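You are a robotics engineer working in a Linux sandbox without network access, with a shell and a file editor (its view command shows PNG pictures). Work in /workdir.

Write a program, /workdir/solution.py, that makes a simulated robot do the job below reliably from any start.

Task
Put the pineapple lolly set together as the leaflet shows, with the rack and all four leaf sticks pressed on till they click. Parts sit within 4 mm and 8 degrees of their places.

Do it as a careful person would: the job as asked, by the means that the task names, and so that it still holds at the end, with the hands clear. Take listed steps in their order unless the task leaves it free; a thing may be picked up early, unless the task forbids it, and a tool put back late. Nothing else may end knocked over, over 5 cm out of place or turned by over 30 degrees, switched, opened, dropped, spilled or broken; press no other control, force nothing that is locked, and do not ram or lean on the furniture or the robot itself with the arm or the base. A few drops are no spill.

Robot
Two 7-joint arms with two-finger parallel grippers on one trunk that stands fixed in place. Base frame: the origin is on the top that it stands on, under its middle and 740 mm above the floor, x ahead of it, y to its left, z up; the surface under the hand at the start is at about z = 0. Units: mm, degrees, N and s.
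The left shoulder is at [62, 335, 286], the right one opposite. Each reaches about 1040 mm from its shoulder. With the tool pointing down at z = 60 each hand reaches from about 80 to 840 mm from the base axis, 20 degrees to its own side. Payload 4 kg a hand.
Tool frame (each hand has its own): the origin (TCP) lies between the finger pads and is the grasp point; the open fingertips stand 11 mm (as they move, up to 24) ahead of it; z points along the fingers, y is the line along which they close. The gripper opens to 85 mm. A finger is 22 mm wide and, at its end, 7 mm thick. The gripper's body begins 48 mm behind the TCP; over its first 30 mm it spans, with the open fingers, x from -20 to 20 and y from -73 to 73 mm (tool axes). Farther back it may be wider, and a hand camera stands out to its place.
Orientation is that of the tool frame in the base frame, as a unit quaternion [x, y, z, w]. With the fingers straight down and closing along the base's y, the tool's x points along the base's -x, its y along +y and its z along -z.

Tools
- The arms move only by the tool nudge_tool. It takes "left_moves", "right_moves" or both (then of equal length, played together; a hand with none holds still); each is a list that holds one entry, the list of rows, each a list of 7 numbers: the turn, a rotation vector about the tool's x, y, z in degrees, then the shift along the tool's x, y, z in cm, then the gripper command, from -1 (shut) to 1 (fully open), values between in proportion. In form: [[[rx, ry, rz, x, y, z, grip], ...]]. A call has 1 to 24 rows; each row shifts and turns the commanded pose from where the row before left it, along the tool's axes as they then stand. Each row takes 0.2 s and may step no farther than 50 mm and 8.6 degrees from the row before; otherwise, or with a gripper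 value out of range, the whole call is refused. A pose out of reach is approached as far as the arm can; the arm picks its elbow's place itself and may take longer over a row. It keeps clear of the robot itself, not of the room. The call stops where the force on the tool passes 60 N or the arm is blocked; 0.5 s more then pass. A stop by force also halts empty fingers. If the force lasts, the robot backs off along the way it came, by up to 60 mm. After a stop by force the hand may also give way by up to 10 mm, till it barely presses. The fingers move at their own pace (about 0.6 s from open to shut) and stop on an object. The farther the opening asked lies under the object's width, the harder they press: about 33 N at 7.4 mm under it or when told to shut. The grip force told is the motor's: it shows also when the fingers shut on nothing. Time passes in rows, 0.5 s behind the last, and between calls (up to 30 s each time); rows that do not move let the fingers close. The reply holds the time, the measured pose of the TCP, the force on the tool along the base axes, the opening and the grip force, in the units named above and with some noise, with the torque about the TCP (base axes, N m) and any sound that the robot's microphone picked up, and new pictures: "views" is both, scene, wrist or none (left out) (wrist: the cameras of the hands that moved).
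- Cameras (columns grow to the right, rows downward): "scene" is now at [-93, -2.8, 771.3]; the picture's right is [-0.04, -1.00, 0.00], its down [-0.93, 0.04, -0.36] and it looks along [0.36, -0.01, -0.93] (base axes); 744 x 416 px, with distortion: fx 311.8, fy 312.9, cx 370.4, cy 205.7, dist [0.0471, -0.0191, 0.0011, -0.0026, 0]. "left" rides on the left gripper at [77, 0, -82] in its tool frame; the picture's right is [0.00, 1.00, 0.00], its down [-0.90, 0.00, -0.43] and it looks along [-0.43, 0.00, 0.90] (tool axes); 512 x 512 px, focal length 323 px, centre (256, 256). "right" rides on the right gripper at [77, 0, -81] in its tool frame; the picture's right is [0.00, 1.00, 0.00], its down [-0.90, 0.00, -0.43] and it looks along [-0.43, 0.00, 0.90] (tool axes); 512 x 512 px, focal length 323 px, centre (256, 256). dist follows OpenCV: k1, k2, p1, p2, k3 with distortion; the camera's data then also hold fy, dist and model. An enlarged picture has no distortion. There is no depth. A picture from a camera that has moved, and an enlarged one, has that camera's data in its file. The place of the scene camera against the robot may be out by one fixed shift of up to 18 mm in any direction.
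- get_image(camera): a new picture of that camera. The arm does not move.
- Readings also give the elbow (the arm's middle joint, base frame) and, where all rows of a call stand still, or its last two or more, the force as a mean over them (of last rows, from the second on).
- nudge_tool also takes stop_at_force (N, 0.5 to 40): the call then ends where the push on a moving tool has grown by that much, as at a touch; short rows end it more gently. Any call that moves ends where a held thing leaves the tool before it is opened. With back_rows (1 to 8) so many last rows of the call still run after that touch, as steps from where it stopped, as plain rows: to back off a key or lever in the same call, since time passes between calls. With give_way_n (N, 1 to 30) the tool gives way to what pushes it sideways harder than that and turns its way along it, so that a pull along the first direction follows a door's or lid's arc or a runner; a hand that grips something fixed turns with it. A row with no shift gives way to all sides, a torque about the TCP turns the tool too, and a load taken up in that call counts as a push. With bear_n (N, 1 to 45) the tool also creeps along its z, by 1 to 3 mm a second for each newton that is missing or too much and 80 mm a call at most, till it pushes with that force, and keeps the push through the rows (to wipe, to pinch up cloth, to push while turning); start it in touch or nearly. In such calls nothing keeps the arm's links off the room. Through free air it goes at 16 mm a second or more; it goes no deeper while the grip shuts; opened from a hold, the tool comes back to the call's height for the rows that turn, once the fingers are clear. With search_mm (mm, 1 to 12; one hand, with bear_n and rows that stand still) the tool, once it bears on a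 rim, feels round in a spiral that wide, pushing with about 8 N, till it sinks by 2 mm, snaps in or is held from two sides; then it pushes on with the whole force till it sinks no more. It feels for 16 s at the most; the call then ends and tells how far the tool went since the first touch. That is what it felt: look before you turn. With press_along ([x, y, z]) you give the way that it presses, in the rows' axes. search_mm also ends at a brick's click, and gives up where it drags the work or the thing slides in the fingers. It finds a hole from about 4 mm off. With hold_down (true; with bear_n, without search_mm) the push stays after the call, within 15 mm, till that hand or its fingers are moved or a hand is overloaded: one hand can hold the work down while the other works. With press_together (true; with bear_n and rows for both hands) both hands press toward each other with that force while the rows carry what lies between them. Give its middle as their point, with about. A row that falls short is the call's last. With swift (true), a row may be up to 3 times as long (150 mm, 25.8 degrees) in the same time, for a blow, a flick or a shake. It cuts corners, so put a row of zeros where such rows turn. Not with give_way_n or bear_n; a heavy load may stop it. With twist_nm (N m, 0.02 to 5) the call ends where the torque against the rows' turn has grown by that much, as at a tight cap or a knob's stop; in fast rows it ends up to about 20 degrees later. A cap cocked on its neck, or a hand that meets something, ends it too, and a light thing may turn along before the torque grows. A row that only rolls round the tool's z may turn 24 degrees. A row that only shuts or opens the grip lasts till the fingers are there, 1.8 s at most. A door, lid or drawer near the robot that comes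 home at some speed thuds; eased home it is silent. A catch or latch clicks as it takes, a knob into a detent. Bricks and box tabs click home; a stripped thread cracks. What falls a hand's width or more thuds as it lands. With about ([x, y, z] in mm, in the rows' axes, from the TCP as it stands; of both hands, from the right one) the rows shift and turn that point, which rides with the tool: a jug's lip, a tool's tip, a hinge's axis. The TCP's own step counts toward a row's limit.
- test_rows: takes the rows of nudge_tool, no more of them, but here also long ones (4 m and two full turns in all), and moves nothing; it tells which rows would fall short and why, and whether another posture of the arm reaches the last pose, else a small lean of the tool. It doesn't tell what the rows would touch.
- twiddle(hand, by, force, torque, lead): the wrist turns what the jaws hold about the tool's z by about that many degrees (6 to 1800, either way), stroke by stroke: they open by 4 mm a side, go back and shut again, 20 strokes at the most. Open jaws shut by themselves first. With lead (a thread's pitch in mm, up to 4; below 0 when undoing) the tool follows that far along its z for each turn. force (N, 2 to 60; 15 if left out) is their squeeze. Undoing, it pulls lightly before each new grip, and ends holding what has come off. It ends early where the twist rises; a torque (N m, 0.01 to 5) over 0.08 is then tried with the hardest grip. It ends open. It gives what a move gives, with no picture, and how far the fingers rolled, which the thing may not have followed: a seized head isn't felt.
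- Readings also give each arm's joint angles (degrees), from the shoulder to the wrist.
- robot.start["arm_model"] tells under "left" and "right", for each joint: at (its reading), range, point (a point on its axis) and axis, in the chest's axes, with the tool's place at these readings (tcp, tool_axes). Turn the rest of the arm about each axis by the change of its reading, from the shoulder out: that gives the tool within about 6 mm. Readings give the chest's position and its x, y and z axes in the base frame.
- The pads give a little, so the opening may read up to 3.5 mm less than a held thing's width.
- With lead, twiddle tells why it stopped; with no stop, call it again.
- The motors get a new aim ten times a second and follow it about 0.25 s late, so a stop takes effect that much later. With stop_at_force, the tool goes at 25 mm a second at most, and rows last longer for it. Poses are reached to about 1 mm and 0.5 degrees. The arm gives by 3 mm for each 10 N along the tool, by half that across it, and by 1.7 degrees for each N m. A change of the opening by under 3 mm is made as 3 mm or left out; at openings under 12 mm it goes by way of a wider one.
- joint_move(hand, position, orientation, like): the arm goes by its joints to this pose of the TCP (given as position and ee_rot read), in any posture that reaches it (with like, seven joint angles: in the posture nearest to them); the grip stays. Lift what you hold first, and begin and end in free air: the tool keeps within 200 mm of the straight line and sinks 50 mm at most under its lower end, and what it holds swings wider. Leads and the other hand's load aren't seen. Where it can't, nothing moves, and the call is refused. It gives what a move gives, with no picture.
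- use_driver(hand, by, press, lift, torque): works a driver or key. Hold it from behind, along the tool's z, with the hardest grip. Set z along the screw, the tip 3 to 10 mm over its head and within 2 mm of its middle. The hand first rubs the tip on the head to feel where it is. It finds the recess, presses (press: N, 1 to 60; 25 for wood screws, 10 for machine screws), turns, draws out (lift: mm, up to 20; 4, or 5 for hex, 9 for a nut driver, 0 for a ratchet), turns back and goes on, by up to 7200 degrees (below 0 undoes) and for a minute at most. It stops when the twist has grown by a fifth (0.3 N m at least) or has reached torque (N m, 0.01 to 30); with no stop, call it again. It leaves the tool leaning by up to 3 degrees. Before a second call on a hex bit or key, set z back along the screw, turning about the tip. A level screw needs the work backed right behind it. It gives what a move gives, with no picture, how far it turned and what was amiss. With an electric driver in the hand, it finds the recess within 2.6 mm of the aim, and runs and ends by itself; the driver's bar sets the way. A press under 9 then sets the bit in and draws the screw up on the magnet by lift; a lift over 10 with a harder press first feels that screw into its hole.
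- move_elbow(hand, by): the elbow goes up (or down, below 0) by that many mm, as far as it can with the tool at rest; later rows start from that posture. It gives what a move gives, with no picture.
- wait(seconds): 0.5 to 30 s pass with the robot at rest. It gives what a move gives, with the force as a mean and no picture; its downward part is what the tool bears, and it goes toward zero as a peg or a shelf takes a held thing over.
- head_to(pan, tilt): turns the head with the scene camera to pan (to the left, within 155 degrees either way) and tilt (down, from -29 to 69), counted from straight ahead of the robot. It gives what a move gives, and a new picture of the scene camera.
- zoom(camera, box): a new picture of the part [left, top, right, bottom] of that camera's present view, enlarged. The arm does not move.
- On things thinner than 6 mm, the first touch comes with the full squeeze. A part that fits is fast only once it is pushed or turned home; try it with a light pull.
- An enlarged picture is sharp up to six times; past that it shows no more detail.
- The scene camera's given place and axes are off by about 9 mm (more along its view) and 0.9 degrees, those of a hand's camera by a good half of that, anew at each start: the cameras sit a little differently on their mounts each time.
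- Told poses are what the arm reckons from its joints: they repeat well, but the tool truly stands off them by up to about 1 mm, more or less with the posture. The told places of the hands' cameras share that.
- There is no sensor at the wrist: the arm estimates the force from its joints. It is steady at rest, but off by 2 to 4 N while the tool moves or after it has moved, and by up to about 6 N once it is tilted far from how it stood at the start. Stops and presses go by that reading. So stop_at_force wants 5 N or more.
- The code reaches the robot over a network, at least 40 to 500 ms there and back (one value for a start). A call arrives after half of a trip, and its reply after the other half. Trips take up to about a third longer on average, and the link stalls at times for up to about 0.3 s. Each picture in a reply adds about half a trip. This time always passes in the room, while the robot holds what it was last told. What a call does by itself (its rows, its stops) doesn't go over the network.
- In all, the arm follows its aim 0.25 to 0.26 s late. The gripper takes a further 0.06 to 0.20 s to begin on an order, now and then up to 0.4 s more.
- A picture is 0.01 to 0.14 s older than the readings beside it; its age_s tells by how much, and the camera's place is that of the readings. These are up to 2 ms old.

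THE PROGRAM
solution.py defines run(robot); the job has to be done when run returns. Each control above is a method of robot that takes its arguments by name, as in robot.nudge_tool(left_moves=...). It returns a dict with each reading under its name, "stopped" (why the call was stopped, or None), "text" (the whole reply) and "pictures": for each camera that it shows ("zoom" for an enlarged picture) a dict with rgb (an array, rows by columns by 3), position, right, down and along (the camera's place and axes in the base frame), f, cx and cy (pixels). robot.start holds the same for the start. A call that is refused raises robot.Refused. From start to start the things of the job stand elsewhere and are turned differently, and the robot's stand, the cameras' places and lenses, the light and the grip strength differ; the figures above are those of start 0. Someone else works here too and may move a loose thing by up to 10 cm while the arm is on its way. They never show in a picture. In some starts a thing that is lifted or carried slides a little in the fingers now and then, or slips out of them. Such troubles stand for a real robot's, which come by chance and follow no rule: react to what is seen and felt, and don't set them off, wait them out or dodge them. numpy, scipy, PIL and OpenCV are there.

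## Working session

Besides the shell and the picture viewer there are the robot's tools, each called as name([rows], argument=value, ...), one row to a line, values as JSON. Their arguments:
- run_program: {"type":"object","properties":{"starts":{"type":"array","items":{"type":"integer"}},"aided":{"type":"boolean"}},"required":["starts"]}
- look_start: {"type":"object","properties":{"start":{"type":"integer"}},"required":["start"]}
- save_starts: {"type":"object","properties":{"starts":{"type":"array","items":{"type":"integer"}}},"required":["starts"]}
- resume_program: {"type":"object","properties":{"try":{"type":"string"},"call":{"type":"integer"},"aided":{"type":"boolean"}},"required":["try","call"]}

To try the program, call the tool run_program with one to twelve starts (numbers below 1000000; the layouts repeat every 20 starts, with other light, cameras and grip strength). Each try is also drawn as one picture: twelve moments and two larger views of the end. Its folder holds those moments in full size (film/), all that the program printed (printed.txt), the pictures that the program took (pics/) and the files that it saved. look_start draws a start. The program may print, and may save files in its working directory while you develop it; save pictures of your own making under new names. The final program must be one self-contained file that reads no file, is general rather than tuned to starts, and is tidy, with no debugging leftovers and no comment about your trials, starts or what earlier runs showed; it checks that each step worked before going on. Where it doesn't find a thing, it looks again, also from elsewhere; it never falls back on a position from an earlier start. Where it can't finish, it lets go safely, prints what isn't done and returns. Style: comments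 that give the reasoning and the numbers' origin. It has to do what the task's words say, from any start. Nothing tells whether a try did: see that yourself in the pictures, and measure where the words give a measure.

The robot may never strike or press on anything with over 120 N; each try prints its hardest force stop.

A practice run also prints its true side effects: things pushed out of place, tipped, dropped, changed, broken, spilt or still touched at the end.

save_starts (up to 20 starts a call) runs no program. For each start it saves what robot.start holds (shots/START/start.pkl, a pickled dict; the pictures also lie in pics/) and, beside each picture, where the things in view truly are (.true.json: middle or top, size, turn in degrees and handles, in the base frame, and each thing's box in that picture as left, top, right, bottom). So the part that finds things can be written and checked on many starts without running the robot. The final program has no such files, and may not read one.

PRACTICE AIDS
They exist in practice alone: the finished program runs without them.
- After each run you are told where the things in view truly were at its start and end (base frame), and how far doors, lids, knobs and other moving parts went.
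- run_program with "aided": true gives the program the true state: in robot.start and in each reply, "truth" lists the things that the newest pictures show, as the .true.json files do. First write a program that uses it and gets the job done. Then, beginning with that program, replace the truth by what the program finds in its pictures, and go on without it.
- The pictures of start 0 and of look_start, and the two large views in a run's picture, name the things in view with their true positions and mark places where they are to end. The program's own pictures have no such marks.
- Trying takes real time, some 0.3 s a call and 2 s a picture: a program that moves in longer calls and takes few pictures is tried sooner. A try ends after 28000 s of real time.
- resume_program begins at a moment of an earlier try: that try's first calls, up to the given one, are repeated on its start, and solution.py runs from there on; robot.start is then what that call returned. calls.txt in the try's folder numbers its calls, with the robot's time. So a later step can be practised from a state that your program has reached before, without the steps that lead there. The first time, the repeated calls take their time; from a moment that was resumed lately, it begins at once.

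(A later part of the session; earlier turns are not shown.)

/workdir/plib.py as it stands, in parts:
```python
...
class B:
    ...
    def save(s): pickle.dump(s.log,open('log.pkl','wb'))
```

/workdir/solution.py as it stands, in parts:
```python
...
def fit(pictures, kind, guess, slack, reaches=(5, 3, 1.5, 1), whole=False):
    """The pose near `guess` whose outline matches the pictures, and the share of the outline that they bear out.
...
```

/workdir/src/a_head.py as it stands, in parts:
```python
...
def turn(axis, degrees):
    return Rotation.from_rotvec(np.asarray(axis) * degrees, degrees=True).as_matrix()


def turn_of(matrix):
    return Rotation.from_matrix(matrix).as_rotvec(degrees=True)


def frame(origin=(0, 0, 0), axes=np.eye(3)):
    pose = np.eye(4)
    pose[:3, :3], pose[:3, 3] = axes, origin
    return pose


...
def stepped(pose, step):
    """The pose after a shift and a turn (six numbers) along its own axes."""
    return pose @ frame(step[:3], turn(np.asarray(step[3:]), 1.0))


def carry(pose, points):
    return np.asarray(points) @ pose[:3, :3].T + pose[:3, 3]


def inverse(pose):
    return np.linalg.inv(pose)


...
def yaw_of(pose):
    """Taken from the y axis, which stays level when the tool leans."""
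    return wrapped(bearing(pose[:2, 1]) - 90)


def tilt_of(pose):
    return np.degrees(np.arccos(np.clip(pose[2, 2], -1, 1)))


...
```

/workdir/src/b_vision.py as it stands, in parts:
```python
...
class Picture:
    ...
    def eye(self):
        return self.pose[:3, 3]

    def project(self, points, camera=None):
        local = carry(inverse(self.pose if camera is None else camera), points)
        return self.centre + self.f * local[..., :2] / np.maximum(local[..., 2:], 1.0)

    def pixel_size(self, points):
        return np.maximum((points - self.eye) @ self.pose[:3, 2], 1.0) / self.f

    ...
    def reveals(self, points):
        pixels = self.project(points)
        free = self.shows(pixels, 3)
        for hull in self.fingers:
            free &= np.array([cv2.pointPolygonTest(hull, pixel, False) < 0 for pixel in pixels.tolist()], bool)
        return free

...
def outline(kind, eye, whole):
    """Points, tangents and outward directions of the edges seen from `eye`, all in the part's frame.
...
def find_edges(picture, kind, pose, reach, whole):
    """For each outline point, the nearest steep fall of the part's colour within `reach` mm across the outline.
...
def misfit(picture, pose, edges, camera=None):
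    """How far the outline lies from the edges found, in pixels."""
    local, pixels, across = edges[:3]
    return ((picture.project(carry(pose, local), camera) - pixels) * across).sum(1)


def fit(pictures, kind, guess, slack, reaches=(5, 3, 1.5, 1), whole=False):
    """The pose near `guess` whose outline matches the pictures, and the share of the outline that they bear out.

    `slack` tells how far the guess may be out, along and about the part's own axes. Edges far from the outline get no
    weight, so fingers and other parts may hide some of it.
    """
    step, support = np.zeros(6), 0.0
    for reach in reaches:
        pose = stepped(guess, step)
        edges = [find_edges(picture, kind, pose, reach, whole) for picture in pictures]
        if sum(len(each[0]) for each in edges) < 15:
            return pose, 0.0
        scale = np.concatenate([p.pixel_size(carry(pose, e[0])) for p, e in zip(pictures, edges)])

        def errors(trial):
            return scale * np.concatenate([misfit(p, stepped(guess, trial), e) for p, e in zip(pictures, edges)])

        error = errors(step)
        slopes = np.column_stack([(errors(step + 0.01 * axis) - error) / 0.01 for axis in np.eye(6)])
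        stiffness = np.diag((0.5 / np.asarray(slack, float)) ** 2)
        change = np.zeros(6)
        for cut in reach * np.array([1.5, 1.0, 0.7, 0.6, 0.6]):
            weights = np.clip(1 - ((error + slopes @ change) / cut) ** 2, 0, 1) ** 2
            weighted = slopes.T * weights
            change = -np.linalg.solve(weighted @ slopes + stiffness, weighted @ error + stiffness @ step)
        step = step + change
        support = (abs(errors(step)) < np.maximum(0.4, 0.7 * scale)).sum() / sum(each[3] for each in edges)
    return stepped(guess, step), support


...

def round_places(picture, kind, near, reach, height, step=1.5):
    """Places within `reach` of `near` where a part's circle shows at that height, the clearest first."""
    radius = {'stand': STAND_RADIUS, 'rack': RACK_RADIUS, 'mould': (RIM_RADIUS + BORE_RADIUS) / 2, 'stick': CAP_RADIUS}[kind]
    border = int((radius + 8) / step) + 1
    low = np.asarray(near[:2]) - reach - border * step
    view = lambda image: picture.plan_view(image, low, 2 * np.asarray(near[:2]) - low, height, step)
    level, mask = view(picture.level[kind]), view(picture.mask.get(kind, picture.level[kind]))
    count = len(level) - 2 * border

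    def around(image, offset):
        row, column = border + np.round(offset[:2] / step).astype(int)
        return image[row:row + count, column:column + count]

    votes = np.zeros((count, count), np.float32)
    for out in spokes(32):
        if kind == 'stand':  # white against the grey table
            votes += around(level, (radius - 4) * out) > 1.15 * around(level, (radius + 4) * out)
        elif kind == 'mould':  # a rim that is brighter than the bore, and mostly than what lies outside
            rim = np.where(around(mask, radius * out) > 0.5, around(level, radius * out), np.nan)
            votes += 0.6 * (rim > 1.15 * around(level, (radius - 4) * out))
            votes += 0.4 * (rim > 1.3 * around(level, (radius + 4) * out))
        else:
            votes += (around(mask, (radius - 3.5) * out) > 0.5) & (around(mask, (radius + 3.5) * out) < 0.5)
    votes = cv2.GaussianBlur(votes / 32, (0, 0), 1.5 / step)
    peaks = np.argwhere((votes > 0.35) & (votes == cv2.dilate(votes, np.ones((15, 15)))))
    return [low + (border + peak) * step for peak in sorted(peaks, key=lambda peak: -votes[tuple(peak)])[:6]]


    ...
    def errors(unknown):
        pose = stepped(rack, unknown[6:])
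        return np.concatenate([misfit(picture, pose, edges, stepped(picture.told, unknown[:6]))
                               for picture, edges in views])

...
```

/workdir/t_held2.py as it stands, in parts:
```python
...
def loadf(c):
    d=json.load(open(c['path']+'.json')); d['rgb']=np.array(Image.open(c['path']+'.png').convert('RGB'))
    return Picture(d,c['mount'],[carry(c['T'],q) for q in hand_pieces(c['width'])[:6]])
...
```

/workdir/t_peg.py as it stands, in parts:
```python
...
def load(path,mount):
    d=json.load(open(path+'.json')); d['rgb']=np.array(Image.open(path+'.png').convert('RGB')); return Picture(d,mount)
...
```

```bash
cd /workdir && cat src/z_dev.py && cat dataset.py && cat t_held2.py && cat lg.sh && cat summ.py && cat pic.py && ls runs | tail -30
```

```text
# ---- development only
import time as _time
np.set_printoptions(precision=2, suppress=True, linewidth=250)
MODEL9={'left': {'at': [24.97, 38.03, -16.43, 45.22, 10.17, 97.68, 143.38], 'range': [[-175.0, 175.0], [-126.0, 126.0], [-175.0, 175.0], [2.0, 145.0], [-175.0, 175.0], [-117.0, 117.0], [-175.0, 175.0]], 'point': [[60.0, 330.0, -128.3], [62.3, 334.9, 0.0], [182.5, 285.9, 165.8], [296.1, 226.3, 332.6], [457.9, 98.1, 361.9], [542.0, 35.3, 376.2], [542.2, 35.0, 208.8]], 'axis': [[0.0, 0.0, -1.0], [0.4221, 0.9066, 0.0], [0.5585, -0.26, 0.7877], [0.6068, 0.7755, -0.1743], [0.7948, -0.5915, 0.1353], [0.597, 0.8023, 0.0007], [0.0018, -0.0005, -1.0]], 'slides': [False, False, False, False, False, False, False], 'tcp': [542.4, 35.0, 66.7], 'tool_axes': [[-1.0, 0.0005, -0.0018], [0.0005, 1.0, -0.0005], [0.0018, -0.0005, -1.0]]}, 'right': {'at': [-52.78, 45.38, -93.97, 102.79, 45.6, 83.83, 130.8], 'range': [[-175.0, 175.0], [-126.0, 126.0], [-175.0, 175.0], [2.0, 145.0], [-175.0, 175.0], [-117.0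, 117.0], [-175.0, 175.0]], 'point': [[60.0, -330.0, -128.3], [55.7, -333.3, 0.0], [141.2, -456.4, 147.8], [228.7, -572.3, 300.1], [361.3, -412.3, 282.2], [430.1, -332.6, 270.8], [430.0, -332.5, 103.4]], 'axis': [[0.0, 0.0, 1.0], [0.7963, 0.6049, 0.0], [-0.4305, 0.5668, -0.7024], [-0.479, 0.5161, 0.7101], [-0.6507, -0.7517, 0.1075], [-0.7561, 0.6544, -0.0003], [-0.0003, 0.0002, 1.0]], 'slides': [False, False, False, False, False, False, False], 'tcp': [430.1, -332.5, -38.7], 'tool_axes': [[-1.0, 0.0013, -0.0003], [0.0013, 1.0, -0.0002], [0.0003, -0.0002, -1.0]]}}
_S = {'truth': None, 'n': 0}
def _fmt(a):
    if isinstance(a, np.ndarray) and a.shape == (4, 4): return f"<{a[:3,3]} y{yaw_of(a):.1f} t{tilt_of(a):.1f}>"
    if isinstance(a, (float, np.floating)): return f"{a:.2f}"
    if isinstance(a, dict): return ' '.join(f"{k}:{_fmt(v)}" for k, v in a.items())
    if isinstance(a, (list, tuple)): return '[' + ' '.join(_fmt(v) for v in a) + ']'
    return str(a)
def note(*a):
    extra = ''
    poses = [p for p in a if isinstance(p, np.ndarray) and p.shape == (4, 4)]
    if _S['truth'] and poses and a[0] in ('held', 'standing', 'peg', 'seat', 'mount', 'lying'):
        name = {'rack': 'lolly rack', 'mould': 'lolly mould', 'stick': 'leaf stick'}.get(a[1] if isinstance(a[1], str) else '', 'lolly rack' if a[0] == 'mount' else 'lolly stand')
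        c = [t for t in _S['truth'] if t['name'] == name]
        if c:
            mid = carry(poses[-1], {'lolly rack': 7, 'lolly mould': -36, 'leaf stick': -10.5, 'lolly stand': 26.5}[name] * Z)
            t = min(c, key=lambda t: np.linalg.norm(mid - t['centre']))
            extra = f"ERR {(mid - t['centre']).round(1)} true yaw {wrapped(t['yaw'], 90)} tilt {t['tilt']}"
    print(f"#{_S['n']}", *[_fmt(x) for x in a], extra, file=_LOG, flush=True)
    if a[0] in ('trouble', 'done'): print(f"#{_S['n']}", *[_fmt(x) for x in a])
_LOG = open('moves.txt', 'w')
def note_reply(hand):
    r = hand.reply; s = hand.side
    extra = [t[:90] for t in r['text'].split('\n') if not t.startswith(('left_', 'right_', 'clock', 'chest', 'head', 'left joints', 'right joints', 'stops so'))]
    print(f"  .{_S['n']} {s[0]} t{r['clock']} {r[s+'_position']} y{yaw_of(hand.pose):.0f} q{np.round(r[s+'_joint angles']).astype(int).tolist()} e{np.round(r[s+'_elbow']).astype(int).tolist()} F{r[s+'_force']} w{r[s+'_width']}", *extra, file=_LOG, flush=True)
class _Spy:
    def __init__(s, robot): s._r = robot; s.start = dict(robot.start); s.start.setdefault('arm_model', MODEL9); s.Refused = robot.Refused
    def __getattr__(s, name):
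        def call(**kw):
            _S['n'] += 1
            r = getattr(s._r, name)(**kw)
            if r.get('truth') and r.get('pictures'): _S['truth'] = r['truth']
            r.pop('truth', None)
            return r
        return call
_run = run
def run(robot):
    t = _time.time()
    try:
        _run(_Spy(robot))
        tr = robot.get_image(camera='scene').get('truth')
        if tr:
            st = [t for t in tr if t['name'] == 'lolly rack'][0]; H = carry(upright(st['centre'], 0, st['yaw']), HOLES)
            print('#9999 END', [(t['name'][-5:], round(float(np.linalg.norm(H[:, :2] - t['centre'][:2], axis=1).min()), 1), t['centre'][2], t['tilt']) for t in tr if t['name'] in ('lolly mould', 'leaf stick')], file=_LOG, flush=True)
    except SystemExit: pass
    finally:
        log = f'real {_time.time() - t:.0f} s cpu {_time.process_time():.0f}'; print(log)
from t_vis import *
from t_peg import load
from pic import pic
import re
S9=pickle.load(open('shots/9/start.pkl','rb'))
REL={}
for side in('left','right'):
    T=frame(S9[side+'_position'],Rotation.from_quat(S9[side+'_ee_rot']).as_matrix()); REL[side]=inverse(Picture(S9['pictures'][side]).told)@T
def vec(s): return np.array(s.replace(',',' ').split(),float)
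def held_cases(run):
    mounts={}; last=None; out=[]; held=None; seen=set(); hand=None
    L=open(f'runs/{run}/moves.txt').read().splitlines()
    for l in L:
        m=re.match(r'#\d+ mount (\w+) \[([^]]*)\]',l)
        if m: mounts[m.group(1)]=vec(m.group(2))
        m=re.match(r'#(\d+) standing (\w+) <\[([^]]*)\] y(\S+)',l)
        if m and held is None:
            if last is None or last[0]!=int(m.group(1)): last=[int(m.group(1)),[]]
            last[1].append((m.group(2),vec(m.group(3)),float(m.group(4))))
        m=re.match(r'  \.(\d+) (\w) t\S+ \[([^]]*)\] y(\S+) .* w(\S+)',l)
        if m:
            side={'l':'left','r':'right'}[m.group(2)]; p=vec(m.group(3)); w=float(m.group(5))
            if held is None and last and int(m.group(1))==last[0]+2 and w<44:
                P=load(pic(run,last[0]),mounts[side]); G=frame(p,(P.told@REL[side])[:3,:3])
                kind,q,y=min(last[1],key=lambda c:np.linalg.norm(c[1][:2]-p[:2]))
                held=inverse(G)@upright(q,q[2],y if kind=='rack' else yaw_of(G)); hs=side; width=w
            elif held is not None and side==hs:
                if w>width+8: held=None; last=None
                hp=p
        m=re.match(r'#(\d+) held (\w+) .*ERR \[([^]]*)\] true yaw \S+ tilt (\S+)',l)
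        if m and held is not None and int(m.group(1)) not in seen:
            c=int(m.group(1)); seen.add(c); P=load(pic(run,c),mounts[hs]); T=frame(hp,(P.told@REL[hs])[:3,:3])
            out.append(dict(run=run,call=c,kind=m.group(2),path=pic(run,c),mount=mounts[hs],T=T,held=held,width=width,tilt=float(m.group(4))))
    return out
if __name__=='__main__':
    C=[]
    for d in sorted(glob.glob('runs/018_*')): C+=held_cases(d[5:])
    pickle.dump(C,open('tmp/held.pkl','wb')); print(len(C))
from t_vis import *
import t_vis as V
from PIL import Image
exec(open('src/c_arm.py').read())
def loadf(c):
    d=json.load(open(c['path']+'.json')); d['rgb']=np.array(Image.open(c['path']+'.png').convert('RGB'))
    return Picture(d,c['mount'],[carry(c['T'],q) for q in hand_pieces(c['width'])[:6]])
if __name__=='__main__':
  C=pickle.load(open('tmp/held.pkl','rb')); rows=[]
  for c in C:
    P=loadf(c); g=c['T']@c['held']; k=c['kind']
    q,s=fit([P],k,g,(2,2,2,1,1,5) if k=='rack' else (1.5,1.5,1.5,.5,.5,.01),reaches=(2.5,1.5,1),whole=True); d=inverse(g)@q
    q2,s2=fit([P],k,q,(6,6,6,8,8,8) if k=='rack' else (4,1.5,6,1,6,.01),reaches=(2,1.5,1),whole=True); d2=inverse(g)@q2
    rows.append((k,s,s2))
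    if s<.62 or s2>s+.07: print(c['run'][4:],c['call'],k,d[:3,3].round(1),turn_of(d[:3,:3]).round(1),round(s,2),'|',d2[:3,3].round(1),turn_of(d2[:3,:3]).round(1),round(s2,2),'true tilt',c['tilt'])
  for k in('rack','mould','stick'): print(k,np.percentile([r[1] for r in rows if r[0]==k],[0,10,50,90]))
#!/bin/bash
# lg.sh run from to [full]
f=$(ls -d runs/$1*)/moves.txt
python3 - "$f" "${2:-0}" "${3:-9999}" "$4" <<'P'
import sys,re
f,a,b,full=sys.argv[1],int(sys.argv[2]),int(sys.argv[3]),sys.argv[4]
for l in open(f):
    m=re.match(r' *[#.](\d+)',l)
    if m and a<=int(m.group(1))<=b:
        if full=='n' and l.startswith('  .'): continue
        if full!='q': l=re.sub(r' q\[[^]]*\] e\[[^]]*\]','',l)
        l=re.sub(r'stopped in row (\d+) \(\w+ hand\): the force on the tool changed.*',r'STOP \1',l)
        print(l.rstrip()[:230])
P
import sys,re,glob,numpy as np
for d in sorted(glob.glob(f'runs/{sys.argv[1]}*'),key=lambda s:int(s.split('start')[1])):
    out=[]; feels=0
    for l in open(d+'/moves.txt'):
        m=re.match(r'#(\d+) held (\w+) <\[([^]]*)\] y(\S+) t(\S+)>.*> (\S+)(.*)',l)
        if m:
            v=np.array(m.group(3).split(),float)
            if np.linalg.norm(v)>2.6 or float(m.group(5))>3.5 or abs(float(m.group(4)))>2: out.append(f"#{m.group(1)} {m.group(2)} d{v} y{m.group(4)} t{m.group(5)} s{m.group(6)}{m.group(7).replace('true ','')}")
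        if re.match(r'#\d+ (trouble|done|END)',l): out.append(l.strip()[:200])
        if 'first touch' in l: feels+=1
        elif 'stopped' in l and 'force on the tool changed' not in l or ('heard' in l and 'snap' not in l): out.append(re.sub(r' q\[.* w',' w',l.strip())[:200])
    print(d,'feels',feels); print('\n'.join('   '+o for o in out))
import glob,sys,os
def pic(run,call):
    d=glob.glob(f'/workdir/runs/{run}')[0]
    calls=[int(l.split()[0]) for l in open(d+'/calls.txt') if l.split()[3].rstrip(',:') in('get_image','zoom','head_to')]
    files=[f for f in sorted(glob.glob(d+'/pics/*.png'),key=lambda f:int(os.path.basename(f).split('_')[0])) if not os.path.basename(f).startswith('000')]
    return files[calls.index(call)-(len(calls)-len(files))][:-4]
if __name__=='__main__':
    print(*[pic(a.split(':')[0],int(a.split(':')[1]))+'.png' for a in sys.argv[1:]])
002_start9
003_start9
004_start9
005_start9
006_start9
007_start9
008_start9
010_start9
011_start9
012_start9
013_start9
014_start9
015_start9
016_start9
017_start0
017_start1
017_start2
017_start9
018_start10
018_start13
018_start14
018_start3
018_start4
018_start5
018_start6
018_start8
```

```bash
cd /workdir && sed -i 's/y(\\S+) \.\* w(\\S+)/y(\\S+) .*\\] w([\\d.]+)/' dataset.py && grep -n "w(\[" dataset.py && cat t_vis.py | head -20 && python3 dataset.py && python3 t_held2.py
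```

```text
20:        m=re.match(r'  \.(\d+) (\w) t\S+ \[([^]]*)\] y(\S+) .*\] w([\d.]+)',l)
import sys,pickle,time,json,glob
def note(*a): pass
exec(open('/workdir/src/a_head.py').read()+open('/workdir/src/b_vision.py').read())
np.set_printoptions(precision=2,suppress=True,linewidth=200)
def show(p): return f"{p[:3,3]} yaw {yaw_of(p):.1f} tilt {tilt_of(p):.1f}"
if __name__=='__main__':
    c=np.load('tmp/cal9.npy'); mount=np.r_[c[3:6],-c[:3]]
    L=pickle.load(open('runs/003_start9/log.pkl','rb'))
    for i in (0,2,4):
        t=time.time(); P=Picture(L[i]['pic'],mount); s=find_standing(P,'stand',np.array([280,0]),60,FOOT_TOP)[0]; print(show(s),time.time()-t)
        t=time.time(); print(peg_yaw(Picture(L[i+1]['pic'],mount),s[:2,3]),time.time()-t)
    P=Picture(L[6]['pic'],mount); print([show(p) for p in find_standing(P,'rack',np.array([300,200]),60,9)])
    L=pickle.load(open('runs/007_start9/log.pkl','rb'))
    for i,l in enumerate(L[:13]):
        P=Picture(l['pic'],mount); T=frame(*l['pose'])
        if i in (0,4,10): print(i,'rack',[show(p) for p in find_standing(P,'rack',np.array([274,7]),30,49)])
        if i in (1,7): print(i,[show(p) for p in find_standing(P,'mould',T[:2,3],120,76)])
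        if i in (2,3,4,5,8,9,10,11):
            g=frame(T[:3,3]-[0,0,1],turn(Z,yaw_of(T))); p,s=fit([P],'mould',g,(8,2,8,3,15,.01),whole=True); print(i,show(p),round(s,2),(inverse(T)@p)[:3,3],[(t['centre'],t['tilt']) for t in l['truth'] if t['name']=='lolly mould' and np.hypot(*(t['centre'][:2]-T[:2,3]))<9])
172
start10 110 mould [-2.7  0.7  1.3] [ 0.   0.8 -0. ] 0.59 | [-2.8  0.7  1.5] [0.  0.9 0. ] 0.59 true tilt 0.0
start10 113 mould [-2.6  1.2  0.9] [-0.1  0.7 -0. ] 0.59 | [-2.7  1.2  1.1] [-0.1  0.9 -0. ] 0.59 true tilt 1.0
start10 129 mould [-0.6  0.3  1.7] [ 0.4  1.2 -0. ] 0.61 | [-0.6  0.3  1.7] [ 0.6  1.4 -0. ] 0.62 true tilt 1.0
start13 62 mould [-0.2  0.4  0.2] [ 0.1 -0.1  0. ] 0.48 | [-0.1  0.4 -0.4] [ 0.7 -1.9 -0. ] 0.52 true tilt 0.0
start13 78 mould [ 4.4  0.1 -2. ] [-0.   0.6 -0. ] 0.39 | [ 4.9  0.  -3.1] [-0.9  0.4  0. ] 0.42 true tilt 4.0
start13 81 mould [-1.4  0.2  4.5] [ 0.2  0.8 -0. ] 0.28 | [ 3.5  0.2 -0.5] [0.5 4.9 0. ] 0.5 true tilt 4.0
start13 83 mould [-1.3  0.4  4.7] [ 0.2  0.8 -0. ] 0.32 | [ 3.4  0.3 -0. ] [0.4 4.8 0. ] 0.53 true tilt 1.0
start13 98 mould [-0.5 -0.6  1. ] [0.2 0.9 0. ] 0.59 | [-0.5 -0.6  1.1] [0.2 1.3 0. ] 0.61 true tilt 0.0
start13 114 mould [ 0.9  0.8 -0.9] [ 0.1  0.1 -0. ] 0.59 | [1.1 0.8 0. ] [0.3 5.  0. ] 0.59 true tilt 3.0
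start13 117 mould [0.7 0.6 0.1] [0. 0. 0.] 0.48 | [1.2 0.6 0.5] [0.1 5.8 0. ] 0.54 true tilt 0.0
start14 116 mould [0.1 0.7 1.8] [0.2 0.5 0. ] 0.59 | [0.1 0.7 1.9] [ 0.7  0.8 -0. ] 0.61 true tilt 1.0
start14 180 stick [1.3 1.  0. ] [ 0.4 -0.1  0. ] 0.46 | [1.3 1.1 1.3] [ 0.5 -4.6 -0. ] 0.49 true tilt 1.0
start14 182 stick [ 1.8  1.  -0.1] [ 0.4 -0.1 -0. ] 0.48 | [ 2.4  1.1 -0.2] [ 0.5 -1.8 -0. ] 0.47 true tilt 2.0
start14 184 stick [0.8 0.7 0.8] [-0.1  0.2 -0. ] 0.6 | [0.9 0.7 0.7] [-0.2  0.3  0. ] 0.6 true tilt 7.0
start14 186 stick [0.8 0.9 0.8] [ 0.3  0.  -0. ] 0.4 | [ 2.6  1.2 -1. ] [ 0.4 -0.2 -0. ] 0.45 true tilt 0.0
start14 198 stick [0.7 0.9 0.5] [-0.2  0.5 -0. ] 0.56 | [0.9 1.  0.4] [-0.4  0.7  0. ] 0.55 true tilt 7.0
start14 201 stick [0.8 0.8 0.2] [ 0.3 -0.  -0. ] 0.4 | [0.3 1.  2.1] [ 0.3 -4.6 -0. ] 0.47 true tilt 1.0
start14 203 stick [0.6 1.1 0.8] [-0.1  0.1 -0. ] 0.52 | [0.2 1.  0.5] [-0.1  2.6 -0. ] 0.53 true tilt 7.0
start14 205 stick [ 0.9  1.  -0.1] [ 0.2  0.  -0. ] 0.4 | [ 1.8  1.2 -1.3] [0.1 1.3 0. ] 0.35 true tilt 2.0
start14 207 stick [1.  1.4 0.4] [-0.2  0.1  0. ] 0.56 | [1.  1.4 0.1] [-0.3  1.4 -0. ] 0.53 true tilt 8.0
start14 222 stick [1.2 0.6 0.2] [ 0.1 -0.  -0. ] 0.42 | [0.9 0.7 1.6] [ 0.4 -3.5 -0. ] 0.55 true tilt 1.0
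start14 224 stick [0.4 0.6 0.9] [-0.2  0.1 -0. ] 0.54 | [-0.   0.5  0.8] [-0.2  1.9 -0. ] 0.49 true tilt 6.0
start14 226 stick [1.2 0.9 0.8] [ 0.1  0.  -0. ] 0.45 | [0.7 0.8 0.9] [0.1 1.1 0. ] 0.44 true tilt 2.0
start14 228 stick [ 1.8  1.2 -0. ] [ 0.2 -0.1 -0. ] 0.44 | [ 2.8  1.2 -0.8] [ 0.3 -1.2 -0. ] 0.51 true tilt 1.0
start14 240 stick [0.4 0.3 0.4] [-0.2 -0.  -0. ] 0.51 | [1.1 0.5 0.5] [-0.5  0.8 -0. ] 0.54 true tilt 7.0
start14 243 stick [1.3 0.9 0.4] [ 0.3 -0.  -0. ] 0.41 | [0.6 1.  2.7] [ 0.5 -5.  -0. ] 0.55 true tilt 1.0
start14 245 stick [1.  1.  0.8] [-0.2  0.1 -0. ] 0.58 | [0.7 1.  0.6] [-0.2  2.1 -0. ] 0.53 true tilt 5.0
start14 247 stick [1.  0.1 1.2] [0. 0. 0.] 0.38 | [ 2.9  0.4 -0.3] [ 0. -2. -0.] 0.42 true tilt 2.0
start14 249 stick [1.4 0.9 0.2] [ 0.2 -0.   0. ] 0.42 | [ 3.3  1.1 -1.6] [ 0.2 -0.7 -0. ] 0.46 true tilt 1.0
start3 150 stick [-0.1 -0.4 -0.5] [-0.3  0.3  0. ] 0.61 | [ 0.4 -0.3 -0.9] [-0.4  0.6 -0. ] 0.65 true tilt 1.0
start3 182 stick [-0.4 -1.4  0.6] [-0.2  0.2  0. ] 0.57 | [-0.7 -1.4  1. ] [-0.4  0.3  0. ] 0.55 true tilt 1.0
start3 184 stick [-0.3 -1.   0.3] [-0.3  0.3  0. ] 0.59 | [-0.4 -1.   0.4] [-0.4  0.5 -0. ] 0.62 true tilt 1.0
start4 82 mould [-0.5  1.1  0.9] [ 0.2  0.4 -0. ] 0.57 | [-0.5  1.1  1. ] [0.2 0.8 0. ] 0.59 true tilt 0.0
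start4 100 mould [-0.3  0.8  1. ] [0.3 1.1 0. ] 0.53 | [-0.3  0.8  1.2] [0.4 1.6 0. ] 0.57 true tilt 0.0
start4 103 mould [-0.6  1.4  1.7] [0.2 0.9 0. ] 0.6 | [-0.6  1.4  1.8] [ 0.4  1.1 -0. ] 0.61 true tilt 1.0
start4 116 mould [-0.   0.9  0.6] [0.1 0.  0. ] 0.55 | [0.1 0.9 0.7] [0.6 1.6 0. ] 0.58 true tilt 0.0
start4 119 mould [-0.1  1.3  1.1] [0.  0.7 0. ] 0.49 | [0.1 1.3 1. ] [ 0.2  2.1 -0. ] 0.54 true tilt 1.0
start5 127 mould [-2.5 -0.9  1.8] [0.5 1.1 0. ] 0.59 | [-2.6 -1.   1.9] [ 0.7  1.3 -0. ] 0.61 true tilt 1.0
start6 113 mould [-0.4 -1.5 -1.7] [-0.1  0.1 -0. ] 0.19 | [-0.2 -1.8 -4.8] [ 0.4 -0.3 -0. ] 0.28 true tilt 2.0
start6 116 mould [-0.2 -1.3  0.2] [ 0.1  0.6 -0. ] 0.24 | [ 0.2 -1.2 -0.4] [0.2 1.1 0. ] 0.24 true tilt 1.0
start6 181 stick [-1.5 -0.7 -0.8] [-0.3  0.  -0. ] 0.21 | [-1.8 -1.2 -5.4] [ 0.3 -0.  -0. ] 0.57 true tilt 0.0
start8 117 mould [-0.7 -1.9  2.2] [-0.1  0.  -0. ] 0.61 | [-0.6 -2.   2.7] [-0.3  2.2 -0. ] 0.61 true tilt 1.0
start8 121 mould [-1.  -2.   1.8] [-0.  0. -0.] 0.61 | [-0.8 -2.   2.4] [-0.2  2.9 -0. ] 0.61 true tilt 2.0
start8 134 mould [-1.5 -2.5  0.9] [-0.  0.  0.] 0.6 | [-1.4 -2.5  1.3] [ 0.   2.2 -0. ] 0.59 true tilt 2.0
start8 137 mould [-0.9 -1.8  1.9] [-0.  0. -0.] 0.62 | [-0.8 -1.9  2.6] [-0.3  4.  -0. ] 0.6 true tilt 3.0
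start8 170 stick [ 0.8 -1.4 -0.7] [ 1.4 -0.1  0. ] 0.57 | [ 0.5 -1.5 -0.3] [ 1.9 -0.5 -0. ] 0.62 true tilt 1.0
rack [0.89 0.9  0.92 0.94]
mould [0.19 0.49 0.69 0.8 ]
stick [0.21 0.44 0.77 0.94]
```

```bash
cd /workdir && cat > t_hov.py <<'E'
from t_held2 import *
def overlay(P,k,poses,crop=None,scale=3,whole=True):
    im=np.array(Image.open(P.path+'.png').convert('RGB'))
    im=cv2.resize(im,None,fx=scale,fy=scale,interpolation=cv2.INTER_CUBIC)
    for pose,col in zip(poses,[(255,0,0),(0,0,255),(255,0,255)]):
        loc=outline(k,carry(inverse(pose),P.eye),whole)[0]
        pts=carry(pose,loc); pts=pts[P.reveals(pts)]
        for p in P.project(pts): cv2.circle(im,tuple(((p+.5)*scale).astype(int).tolist()),1,col,-1)
    for h in P.fingers: cv2.polylines(im,[((h+.5)*scale).astype(np.int32)],True,(0,255,255),1)
    if crop: im=im[crop[1]*scale:crop[3]*scale,crop[0]*scale:crop[2]*scale]
    return im
if __name__=='__main__':
    C=pickle.load(open('tmp/held.pkl','rb')); ims=[]
    for a in sys.argv[1:]:
        r,n=a.split(':'); c=[c for c in C if c['run'].endswith('start'+r) and c['call']==int(n)][0]
        P=loadf(c); P.path=c['path']; g=c['T']@c['held']; k=c['kind']
        q,s=fit([P],k,g,(1.5,1.5,1.5,.5,.5,.01),reaches=(2.5,1.5,1),whole=True)
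        q2,s2=fit([P],k,q,(4,1.5,6,1,6,.01),reaches=(2,1.5,1),whole=True)
        ims.append(overlay(P,k,[q,q2],(130,170,380,450),2))
    while len(ims)%3: ims.append(ims[0]*0)
    Image.fromarray(np.vstack([np.hstack(ims[i:i+3]) for i in range(0,len(ims),3)])).save('tmp/hov.jpg',quality=88)
E
python3 t_hov.py 14:180 14:222 14:243 6:113 6:181 13:78
```

```text
(no output)
```

View /workdir/tmp/hov.jpg

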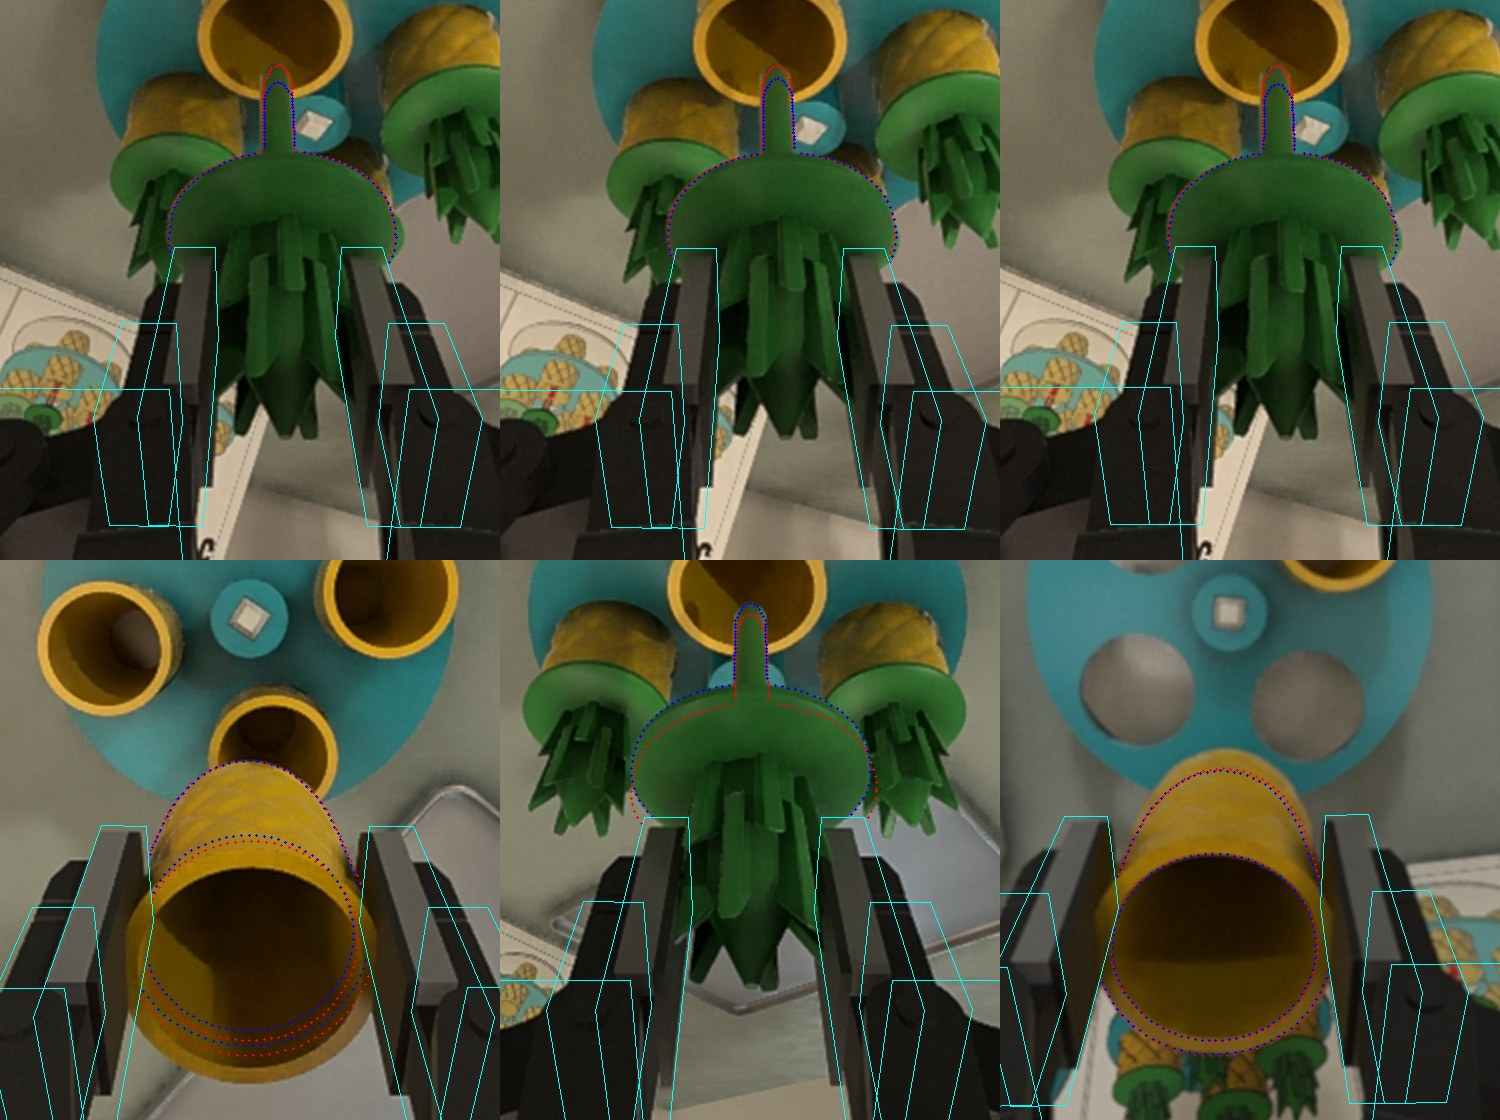

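```bash
cd /workdir && ./lg.sh 018_start6 100 122 | cut -c1-200; cat > tmp/stemw.py <<'E'
import sys; sys.path.insert(0,'/workdir')
from t_held2 import *
C=pickle.load(open('tmp/held.pkl','rb')); seen=set(); out=[]
for c in C:
    if c['kind']!='stick': continue
    key=(c['run'],c['held'].round(3).tobytes())
    if key in seen: continue
    seen.add(key)
    P=loadf(c); g=c['T']@c['held']
    q,s=fit([P],'stick',g,(1.5,1.5,4,.5,.5,.01),reaches=(4,2.5,1.5,1),whole=True)
    e=find_edges(P,'stick',q,2.0,True); r=misfit(P,q,e)*P.pixel_size(carry(q,e[0]))
    st=(e[0][:,2]<-20)&(e[0][:,2]>-50); L=st&(e[0][:,1]>0); R=st&(e[0][:,1]<0); tip=e[0][:,2]<-55
    print(c['run'][9:],c['call'],'width',round(7.4-np.median(r[L])-np.median(r[R]),1),'off',round((np.median(r[L])-np.median(r[R]))/2,2),'tip',np.round(np.median(r[tip]),1) if tip.any() else None,round(s,2),round(c['width'],1),end=' | ')
E
python3 tmp/stemw.py
```

```text
#100 held mould <[ 0.84 -0.03  0.11] y-0.0 t0.2> <[233.29  24.33 161.55] y-25.6 t0.3> 0.73 ERR [-0.7 -1.8  1.5] true yaw -29.0 tilt 1
#100 set <[195.48  51.36  49.67] y9.0 t0.0> 0.69
#100 hover 0.75 0.34
  .101 r t181.1 [233.2, 25.4, 85.5] y-26 F[-1.4, 0.9, 2.4] w42.2
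  .102 r t182.9 [232.9, 26.2, 83.1] y-26 F[-0.4, 0.1, 2.2] w42.2 STOP 6
#102 left 1.84
  .103 r t184.1 [232.9, 26.2, 83.0] y-26 F[-0.4, 0.3, 1.7] w53.6
  .104 r t185.9 [232.5, 24.7, 199.6] y-26 F[-0.7, -0.3, -0.3] w53.6
  .105 r t190.3 [237.2, -238.0, 165.3] y-17 F[0.8, 1.5, 1.3] w53.6
#106 standing mould <[ 233.23 -231.33   75.74] y0.0 t0.0> 1.00 ERR [ 0.2 -1.3 -0.3] true yaw 0.0 tilt 0
  .107 r t191.9 [232.7, -230.7, 107.4] y-14 F[1.0, 0.3, 1.9] w59.7
#108 standing mould <[ 232.85 -231.33   76.07] y-0.0 t0.0> 1.00 ERR [-0.1 -1.3  0.1] true yaw 0.0 tilt 0
  .109 r t194.4 [232.3, -231.1, 80.3] y-14 F[0.3, 1.5, 1.7] w59.7
  .110 r t196.2 [232.3, -231.2, 80.5] y-14 F[0.5, 1.8, 1.8] w40.3
  .111 r t198.2 [232.7, -231.3, 194.2] y-14 F[-0.1, 0.2, -1.2] w40.3
  .112 r t201.4 [233.2, 87.2, 194.6] y42 F[0.1, -0.1, 0.6] w40.3
#113 held mould <[ 1.63 -1.44  3.46] y0.0 t3.6> <[235.79  87.63 193.64] y42.3 t3.2> 0.55 ERR [-0.7 -1.8  1.7] true yaw -33.0 tilt 2
#113 set <[195.8   51.51  49.66] y9.1 t0.0> 0.58
  .114 r t203.4 [166.4, 13.1, 190.5] y42 F[0.4, 1.8, 0.4] w40.3
  .115 r t204.6 [165.9, 14.0, 162.4] y42 F[-0.4, 0.1, 1.7] w40.3
#116 held mould <[1.77 0.26 1.22] y-0.0 t1.9> <[169.66  15.85 162.79] y42.3 t1.9> 0.43 ERR [-0.4 -1.7  1.8] true yaw -33.0 tilt 1
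#116 held mould <[1.78 0.26 1.21] y-0.0 t1.9> <[169.67  15.85 162.78] y42.3 t1.9> 0.43 ERR [-0.4 -1.7  1.8] true yaw -33.0 tilt 1
#116 held mould <[ 0.01  0.01 -6.96] y0.0 t2.1> <[168.53  14.48 154.6 ] y42.3 t2.1> 0.21 ERR [ 0.2 -1.4 -6.4] true yaw -33.0 tilt 1
#116 held mould <[ 3.8   0.65 -1.42] y0.3 t4.8> <[170.9   17.5  160.14] y42.7 t4.8> 0.28 ERR [ 2.8  3.4 -0.7] true yaw -33.0 tilt 1
#116 held mould <[1.77 0.26 1.23] y-0.1 t2.0> <[169.66  15.85 162.79] y42.3 t2.0> 0.42 ERR [-0.4 -1.7  1.8] true yaw -33.0 tilt 1
#116 held mould <[ 5.75  0.43 -4.85] y0.4 t6.8> <[172.49  18.65 156.72] y42.7 t6.8> 0.36 ERR [ 5.8  5.3 -4. ] true yaw -33.0 tilt 1
#116 held mould <[ 5.81  0.69 -7.5 ] y-0.3 t3.4> <[172.36  18.88 154.06] y42.0 t3.4> 0.30 ERR [ 1.3  1.2 -6.9] true yaw -33.0 tilt 1
#116 set <[196.14  51.56  49.84] y8.7 t0.0> 0.32
#116 standing rack <[196.14  51.56  49.83] y8.7 t0.0> 0.32 ERR [ 1.1 -1.4  0.8] true yaw 9.0 tilt 0
#116 hover 1.74 1.94
  .117 r t209.9 [165.1, 12.7, 85.8] y42 F[0.3, 0.6, 1.4] w40.3
  .118 r t211.7 [165.1, 12.6, 82.1] y42 F[-0.2, 1.2, 1.8] w40.3 STOP 5
#118 left 1.63
  .119 r t212.9 [165.1, 12.7, 82.0] y42 F[-0.2, 1.3, 1.4] w54.3
  .120 r t214.4 [165.4, 12.3, 200.4] y42 F[-0.2, 1.7, -0.7] w54.3
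  .121 r t217.9 [336.1, -127.7, 175.1] y-8 F[-1.7, 1.7, 0.0] w54.3
#122 standing stick <[ 416.16 -249.27   63.84] y0.0 t0.0> 0.78 ERR [ 3.2 -4.3 -2.7] true yaw 0.0 tilt 0
#122 standing stick <[ 415.72 -126.72   64.58] y-0.0 t0.0> 0.80 ERR [ 2.7 -1.7 -1.9] true yaw 0.0 tilt 0
#122 standing stick <[ 336.04 -248.55   64.6 ] y-0.0 t0.0> 0.80 ERR [ 1.  -3.6 -1.9] true yaw 0.0 tilt 0
#122 standing stick <[ 335.82 -126.66   65.26] y0.0 t0.0> 0.79 ERR [ 0.8 -1.7 -1.2] true yaw 0.0 tilt 0
10 142 width 7.1 off -0.07 tip -0.3 0.88 24.9 | 10 158 width 7.1 off -0.04 tip -0.2 0.94 24.9 | 10 174 width 7.3 off -0.05 tip -0.4 0.68 24.4 | 10 190 width 7.3 off -0.01 tip -0.2 0.95 24.9 | 13 131 width 7.6 off -0.0 tip -0.0 0.9 24.5 | 13 147 width 7.3 off 0.02 tip -0.1 0.82 24.5 | 13 163 width 7.4 off 0.03 tip -0.1 0.85 24.8 | 13 179 width 7.3 off -0.0 tip -0.0 0.86 24.8 | 14 129 width 7.3 off -0.0 tip -0.1 0.96 24.8 | 14 145 width 7.3 off 0.0 tip -0.2 0.92 24.4 | 14 161 width 7.4 off -0.02 tip -0.1 0.97 24.8 | 14 177 width 8.3 off -0.3 tip -0.2 0.68 24.8 | 3 131 width 7.4 off -0.02 tip 0.0 0.94 24.4 | 3 147 width 7.4 off 0.01 tip -0.2 0.89 24.8 | 3 163 width 7.5 off -0.04 tip -0.1 0.97 24.4 | 3 179 width 6.4 off -0.41 tip -0.7 0.62 23.9 | 4 133 width 7.3 off -0.01 tip -0.3 0.85 24.3 | 4 149 width 7.3 off -0.0 tip -0.2 0.88 24.3 | 4 167 width 8.1 off 0.49 tip -0.2 0.7 24.3 | 4 183 width 7.2 off -0.01 tip -0.1 0.95 24.3 | 5 140 width 7.3 off 0.02 tip -0.2 0.83 24.8 | 5 156 width 6.1 off 0.53 tip -0.0 0.64 24.8 | 5 172 width 7.1 off 0.08 tip -0.4 0.83 24.5 | 5 188 width 6.1 off 0.43 tip -1.1 0.65 24.5 | 6 129 width 7.5 off -0.01 tip -0.0 0.97 24.7 | 6 145 width 6.8 off 0.33 tip -0.3 0.66 23.9 | 6 162 width 7.4 off -0.02 tip -0.1 0.96 24.7 | 6 178 width 8.2 off -0.1 tip 0.1 0.79 24.3 | 8 154 width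 7.1 off -0.07 tip -0.3 0.9 24.3 | 8 170 width 5.9 off 0.58 tip -0.2 0.57 24.3 | 8 186 width 7.5 off -0.01 tip 0.0 0.85 24.9 | 8 202 width 5.9 off -0.73 tip -0.2 0.64 24.9 | 
```

```bash
cd /workdir && python3 - <<'E'
p='src/b_vision.py'; s=open(p).read()
s=s.replace("""        support = (abs(errors(step)) < np.maximum(0.4, 0.7 * scale)).sum() / sum(each[3] for each in edges)
""","""        # Soft silhouettes are found less exactly than the edges of flat faces.
        support = (abs(errors(step)) < np.maximum(0.8 if whole else 0.4, 0.7 * scale)).sum() / sum(each[3] for each in edges)
""")
s=s.replace('''def round_places(''','''def fit_held(picture, kind, expected, pad_axis):
    """The pose of a part in the fingers, and its support.

    Its weight may draw it out along its axis; to move it sideways or swivel it takes a knock. One view hardly tells a
    swivel from a change of distance, so such a pose has to fit clearly better to be believed.
    """
    level = frame(axes=turn(Z, yaw_of(inverse(expected) @ pad_axis)))  # y along the jaws, whatever the part's own turn
    trials = [((0, 0, 0), True), *[((0, 0, -slide), True) for slide in (5, 10, 15, 20)], ((0, 0, 0), False)]
    trials += [((swivel, sideways, -slide), False) for swivel in (0, -10, 10, -22, 22) for sideways in (-5, 5) for slide in (0, 9)]
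    best = -1.0, 0.0, expected
    for (swivel, sideways, slide), straight in trials:
        guess = stepped(expected @ level, [sideways, 0, slide, 0, swivel, 0]) @ inverse(level)
        slack = (1.5, 1.5, 3, 0.3, 0.3, 3) if straight else (4, 4, 5, 5, 5, 5) if kind == 'rack' else (4, 1.5, 5, 1, 5, 0.01)
        pose, support = fit([picture], kind, guess, slack, (4, 2.5, 1.5, 1) if straight else (6, 4, 2.5, 1.5, 1), whole=True)
        moved = inverse(expected) @ pose
        score = support - 0.02 * min(tilt_of(moved), 7) - 0.01 * np.linalg.norm(moved[:2, 3]) - 0.003 * abs(moved[2, 3])
        if score > best[0]:
            best = score, support, pose
        if best[1] > 0.7:
            break
    return best[2], best[1]


def round_places(''')
open(p,'w').write(s)
E
cat > t_held3.py <<'E'
from t_held2 import *
from multiprocessing import Pool
cv2.setNumThreads(1)
C=pickle.load(open('tmp/held.pkl','rb'))
def one(i):
    c=C[i]; P=loadf(c); g=c['T']@c['held']; k=c['kind']; t=time.time()
    q,s=fit_held(P,k,g,c['T']); t=time.time()-t; d=inverse(g)@q
    rng=np.random.default_rng(i); res=[]
    lv=frame(axes=turn(Z,yaw_of(inverse(q)@c['T'])))
    for st in ([0,0,rng.uniform(4,18),0,0,0],[rng.uniform(-4,4),0,rng.uniform(0,8),0,rng.uniform(-20,20),0]):
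        g2=q@lv@inverse(stepped(np.eye(4),np.array(st)*[1,1,-1,1,1,1]))@inverse(lv)
        q2,s2=fit_held(P,k,g2,c['T']); e=inverse(q)@q2; res.append((np.linalg.norm(e[:3,3]),tilt_of(e),s2))
    return c['run'][4:],c['call'],k,d[:3,3].round(1),turn_of(d[:3,:3]).round(1),round(s,2),c['tilt'],round(t,2),np.round(res,1)
with Pool(8) as p: R=p.map(one,range(len(C)))
for r in R:
    if r[5]<.6 or abs(r[4]).max()>2.5: print(*r[:8])
for k in('rack','mould','stick'):
    S=[r for r in R if r[2]==k]; print(k,np.percentile([r[5] for r in S],[0,10,50,90]),'time',np.percentile([r[7] for r in S],[50,90,100]))
    for j in (0,1): print('  recov',np.mean([r[8][j][0]<3 and r[8][j][1]<3 for r in S]).round(2),np.percentile([r[8][j][0] for r in S],[50,90,100]),np.percentile([r[8][j][1] for r in S],[50,90,100]))
E
nproc; time OMP_NUM_THREADS=1 python3 t_held3.py
```

```text
2
start13 62 mould [ 0.3  0.3 -2.6] [ 0.2 -8.3  0. ] 0.72 0.0 0.27
start13 78 mould [ 5.9  0.2 -4.9] [-0.2 -2.7 -0. ] 0.62 4.0 1.04
start13 114 mould [ 0.9  0.7 -1.1] [ 0.  0. -0.] 0.59 3.0 0.98
start14 180 stick [0.9 1.1 0.5] [ 0.2 -0.   0.1] 0.45 1.0 0.97
start14 182 stick [1.7 1.  0.8] [ 0.6 -2.4  0. ] 0.55 2.0 0.88
start14 186 stick [1.2 1.  0.4] [ 0.2  0.  -0.2] 0.48 0.0 1.02
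start14 201 stick [0.6 0.9 0.5] [ 0.1 -0.  -0.1] 0.43 1.0 1.01
start14 205 stick [ 1.8  1.2 -0.9] [ 0.1  0.  -0. ] 0.43 2.0 0.48
start14 222 stick [0.9 0.7 1.6] [ 0.4 -3.6  0. ] 0.62 1.0 1.06
start14 224 stick [0.1 0.5 1.2] [-0.1  0.  -0.1] 0.59 6.0 0.9
start14 226 stick [0.8 0.8 1.2] [ 0.1  0.  -0.1] 0.5 2.0 1.06
start14 228 stick [ 1.8  1.2 -0. ] [ 0.2 -0.  -0.1] 0.51 1.0 1.01
start14 243 stick [1.2 0.9 0.5] [ 0.2 -0.  -0.2] 0.51 1.0 1.09
start14 247 stick [1.5 0.1 0.6] [ 0.1  0.  -0. ] 0.48 2.0 0.91
start14 249 stick [ 1.8  1.  -0.1] [ 0. -0. -0.] 0.55 1.0 0.95
start4 35 rack [0.1 0.1 0.2] [-0.1  0.  -3.9] 0.9 0.0 0.04
start4 37 rack [0.1 0.3 0.1] [-0.1  0.1 -3.9] 0.91 0.0 0.05
start6 63 mould [-0.1 -0.2 -0.6] [-0.5 -4.  -0. ] 0.76 0.0 0.46
start6 113 mould [ 1.6 -1.4  3.5] [-0.1  3.5 -0. ] 0.69 2.0 0.96
start6 116 mould [ 7.5 -0.9 -2.8] [ 1.7 -2.8  0.2] 0.56 1.0 1.05
rack [0.89 0.9  0.93 0.94] time [0.03 0.05 0.06]
  recov 1.0 [0. 0. 0.] [0. 0. 0.]
  recov 0.94 [0.  0.1 0.8] [0.   0.68 3.3 ]
mould [0.56 0.62 0.74 0.86] time [0.04 1.   1.07]
  recov 1.0 [0.1 0.3 0.5] [0.2 0.3 0.5]
  recov 0.51 [0.25 5.06 9.2 ] [ 1.6  12.35 19.1 ]
stick [0.43 0.55 0.85 0.99] time [0.03 0.97 1.09]
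  recov 0.99 [0.3  1.08 2.8 ] [0.1 0.3 4.1]
  recov 0.59 [ 0.5   3.94 10.4 ] [ 1.    7.66 19.7 ]
real	0m24.712s
user	0m46.161s
sys	0m0.823s
```

```bash
cd /workdir && cat > t_hov.py <<'E'
from t_held2 import *
def overlay(P,k,pose,crop=None,scale=3,whole=True,tol=.8):
    im=np.array(Image.open(P.path+'.png').convert('RGB'))
    im=cv2.resize(im,None,fx=scale,fy=scale,interpolation=cv2.INTER_CUBIC)
    loc=outline(k,carry(inverse(pose),P.eye),whole)[0]
    pts=carry(pose,loc); pts=pts[P.reveals(pts)]
    for p in P.project(pts): cv2.circle(im,tuple(((p+.5)*scale).astype(int).tolist()),1,(255,0,0),-1)
    e=find_edges(P,k,pose,2.5,whole); r=misfit(P,pose,e)*P.pixel_size(carry(pose,e[0]))
    for p,x in zip(e[1],r): cv2.circle(im,tuple(((p+.5)*scale).astype(int).tolist()),1,(0,0,255) if abs(x)<tol else (255,255,255),-1)
    if crop: im=im[crop[1]*scale:crop[3]*scale,crop[0]*scale:crop[2]*scale]
    return im
if __name__=='__main__':
    C=pickle.load(open('tmp/held.pkl','rb')); ims=[]
    for a in sys.argv[1:]:
        r,n=a.split(':'); c=[c for c in C if c['run'].endswith('start'+r) and c['call']==int(n)][0]
        P=loadf(c); P.path=c['path']; g=c['T']@c['held']; k=c['kind']
        q,s=fit([P],k,g,(2.5,1.5,3,.3,1.5,.01),reaches=(6,4,2.5,1.5,1),whole=True); print(a,s)
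        ims.append(overlay(P,k,q,(156,230,356,470),2))
    while len(ims)%3: ims.append(ims[0]*0)
    Image.fromarray(np.vstack([np.hstack(ims[i:i+3]) for i in range(0,len(ims),3)])).save('tmp/hov.jpg',quality=90)
E
python3 t_hov.py 13:62 6:63 13:114 6:116 4:100 14:201
```

```text
13:62 0.5914634146341463
6:63 0.6851851851851852
13:114 0.5914634146341463
6:116 0.524390243902439
4:100 0.6993865030674846
14:201 0.42718446601941745
```

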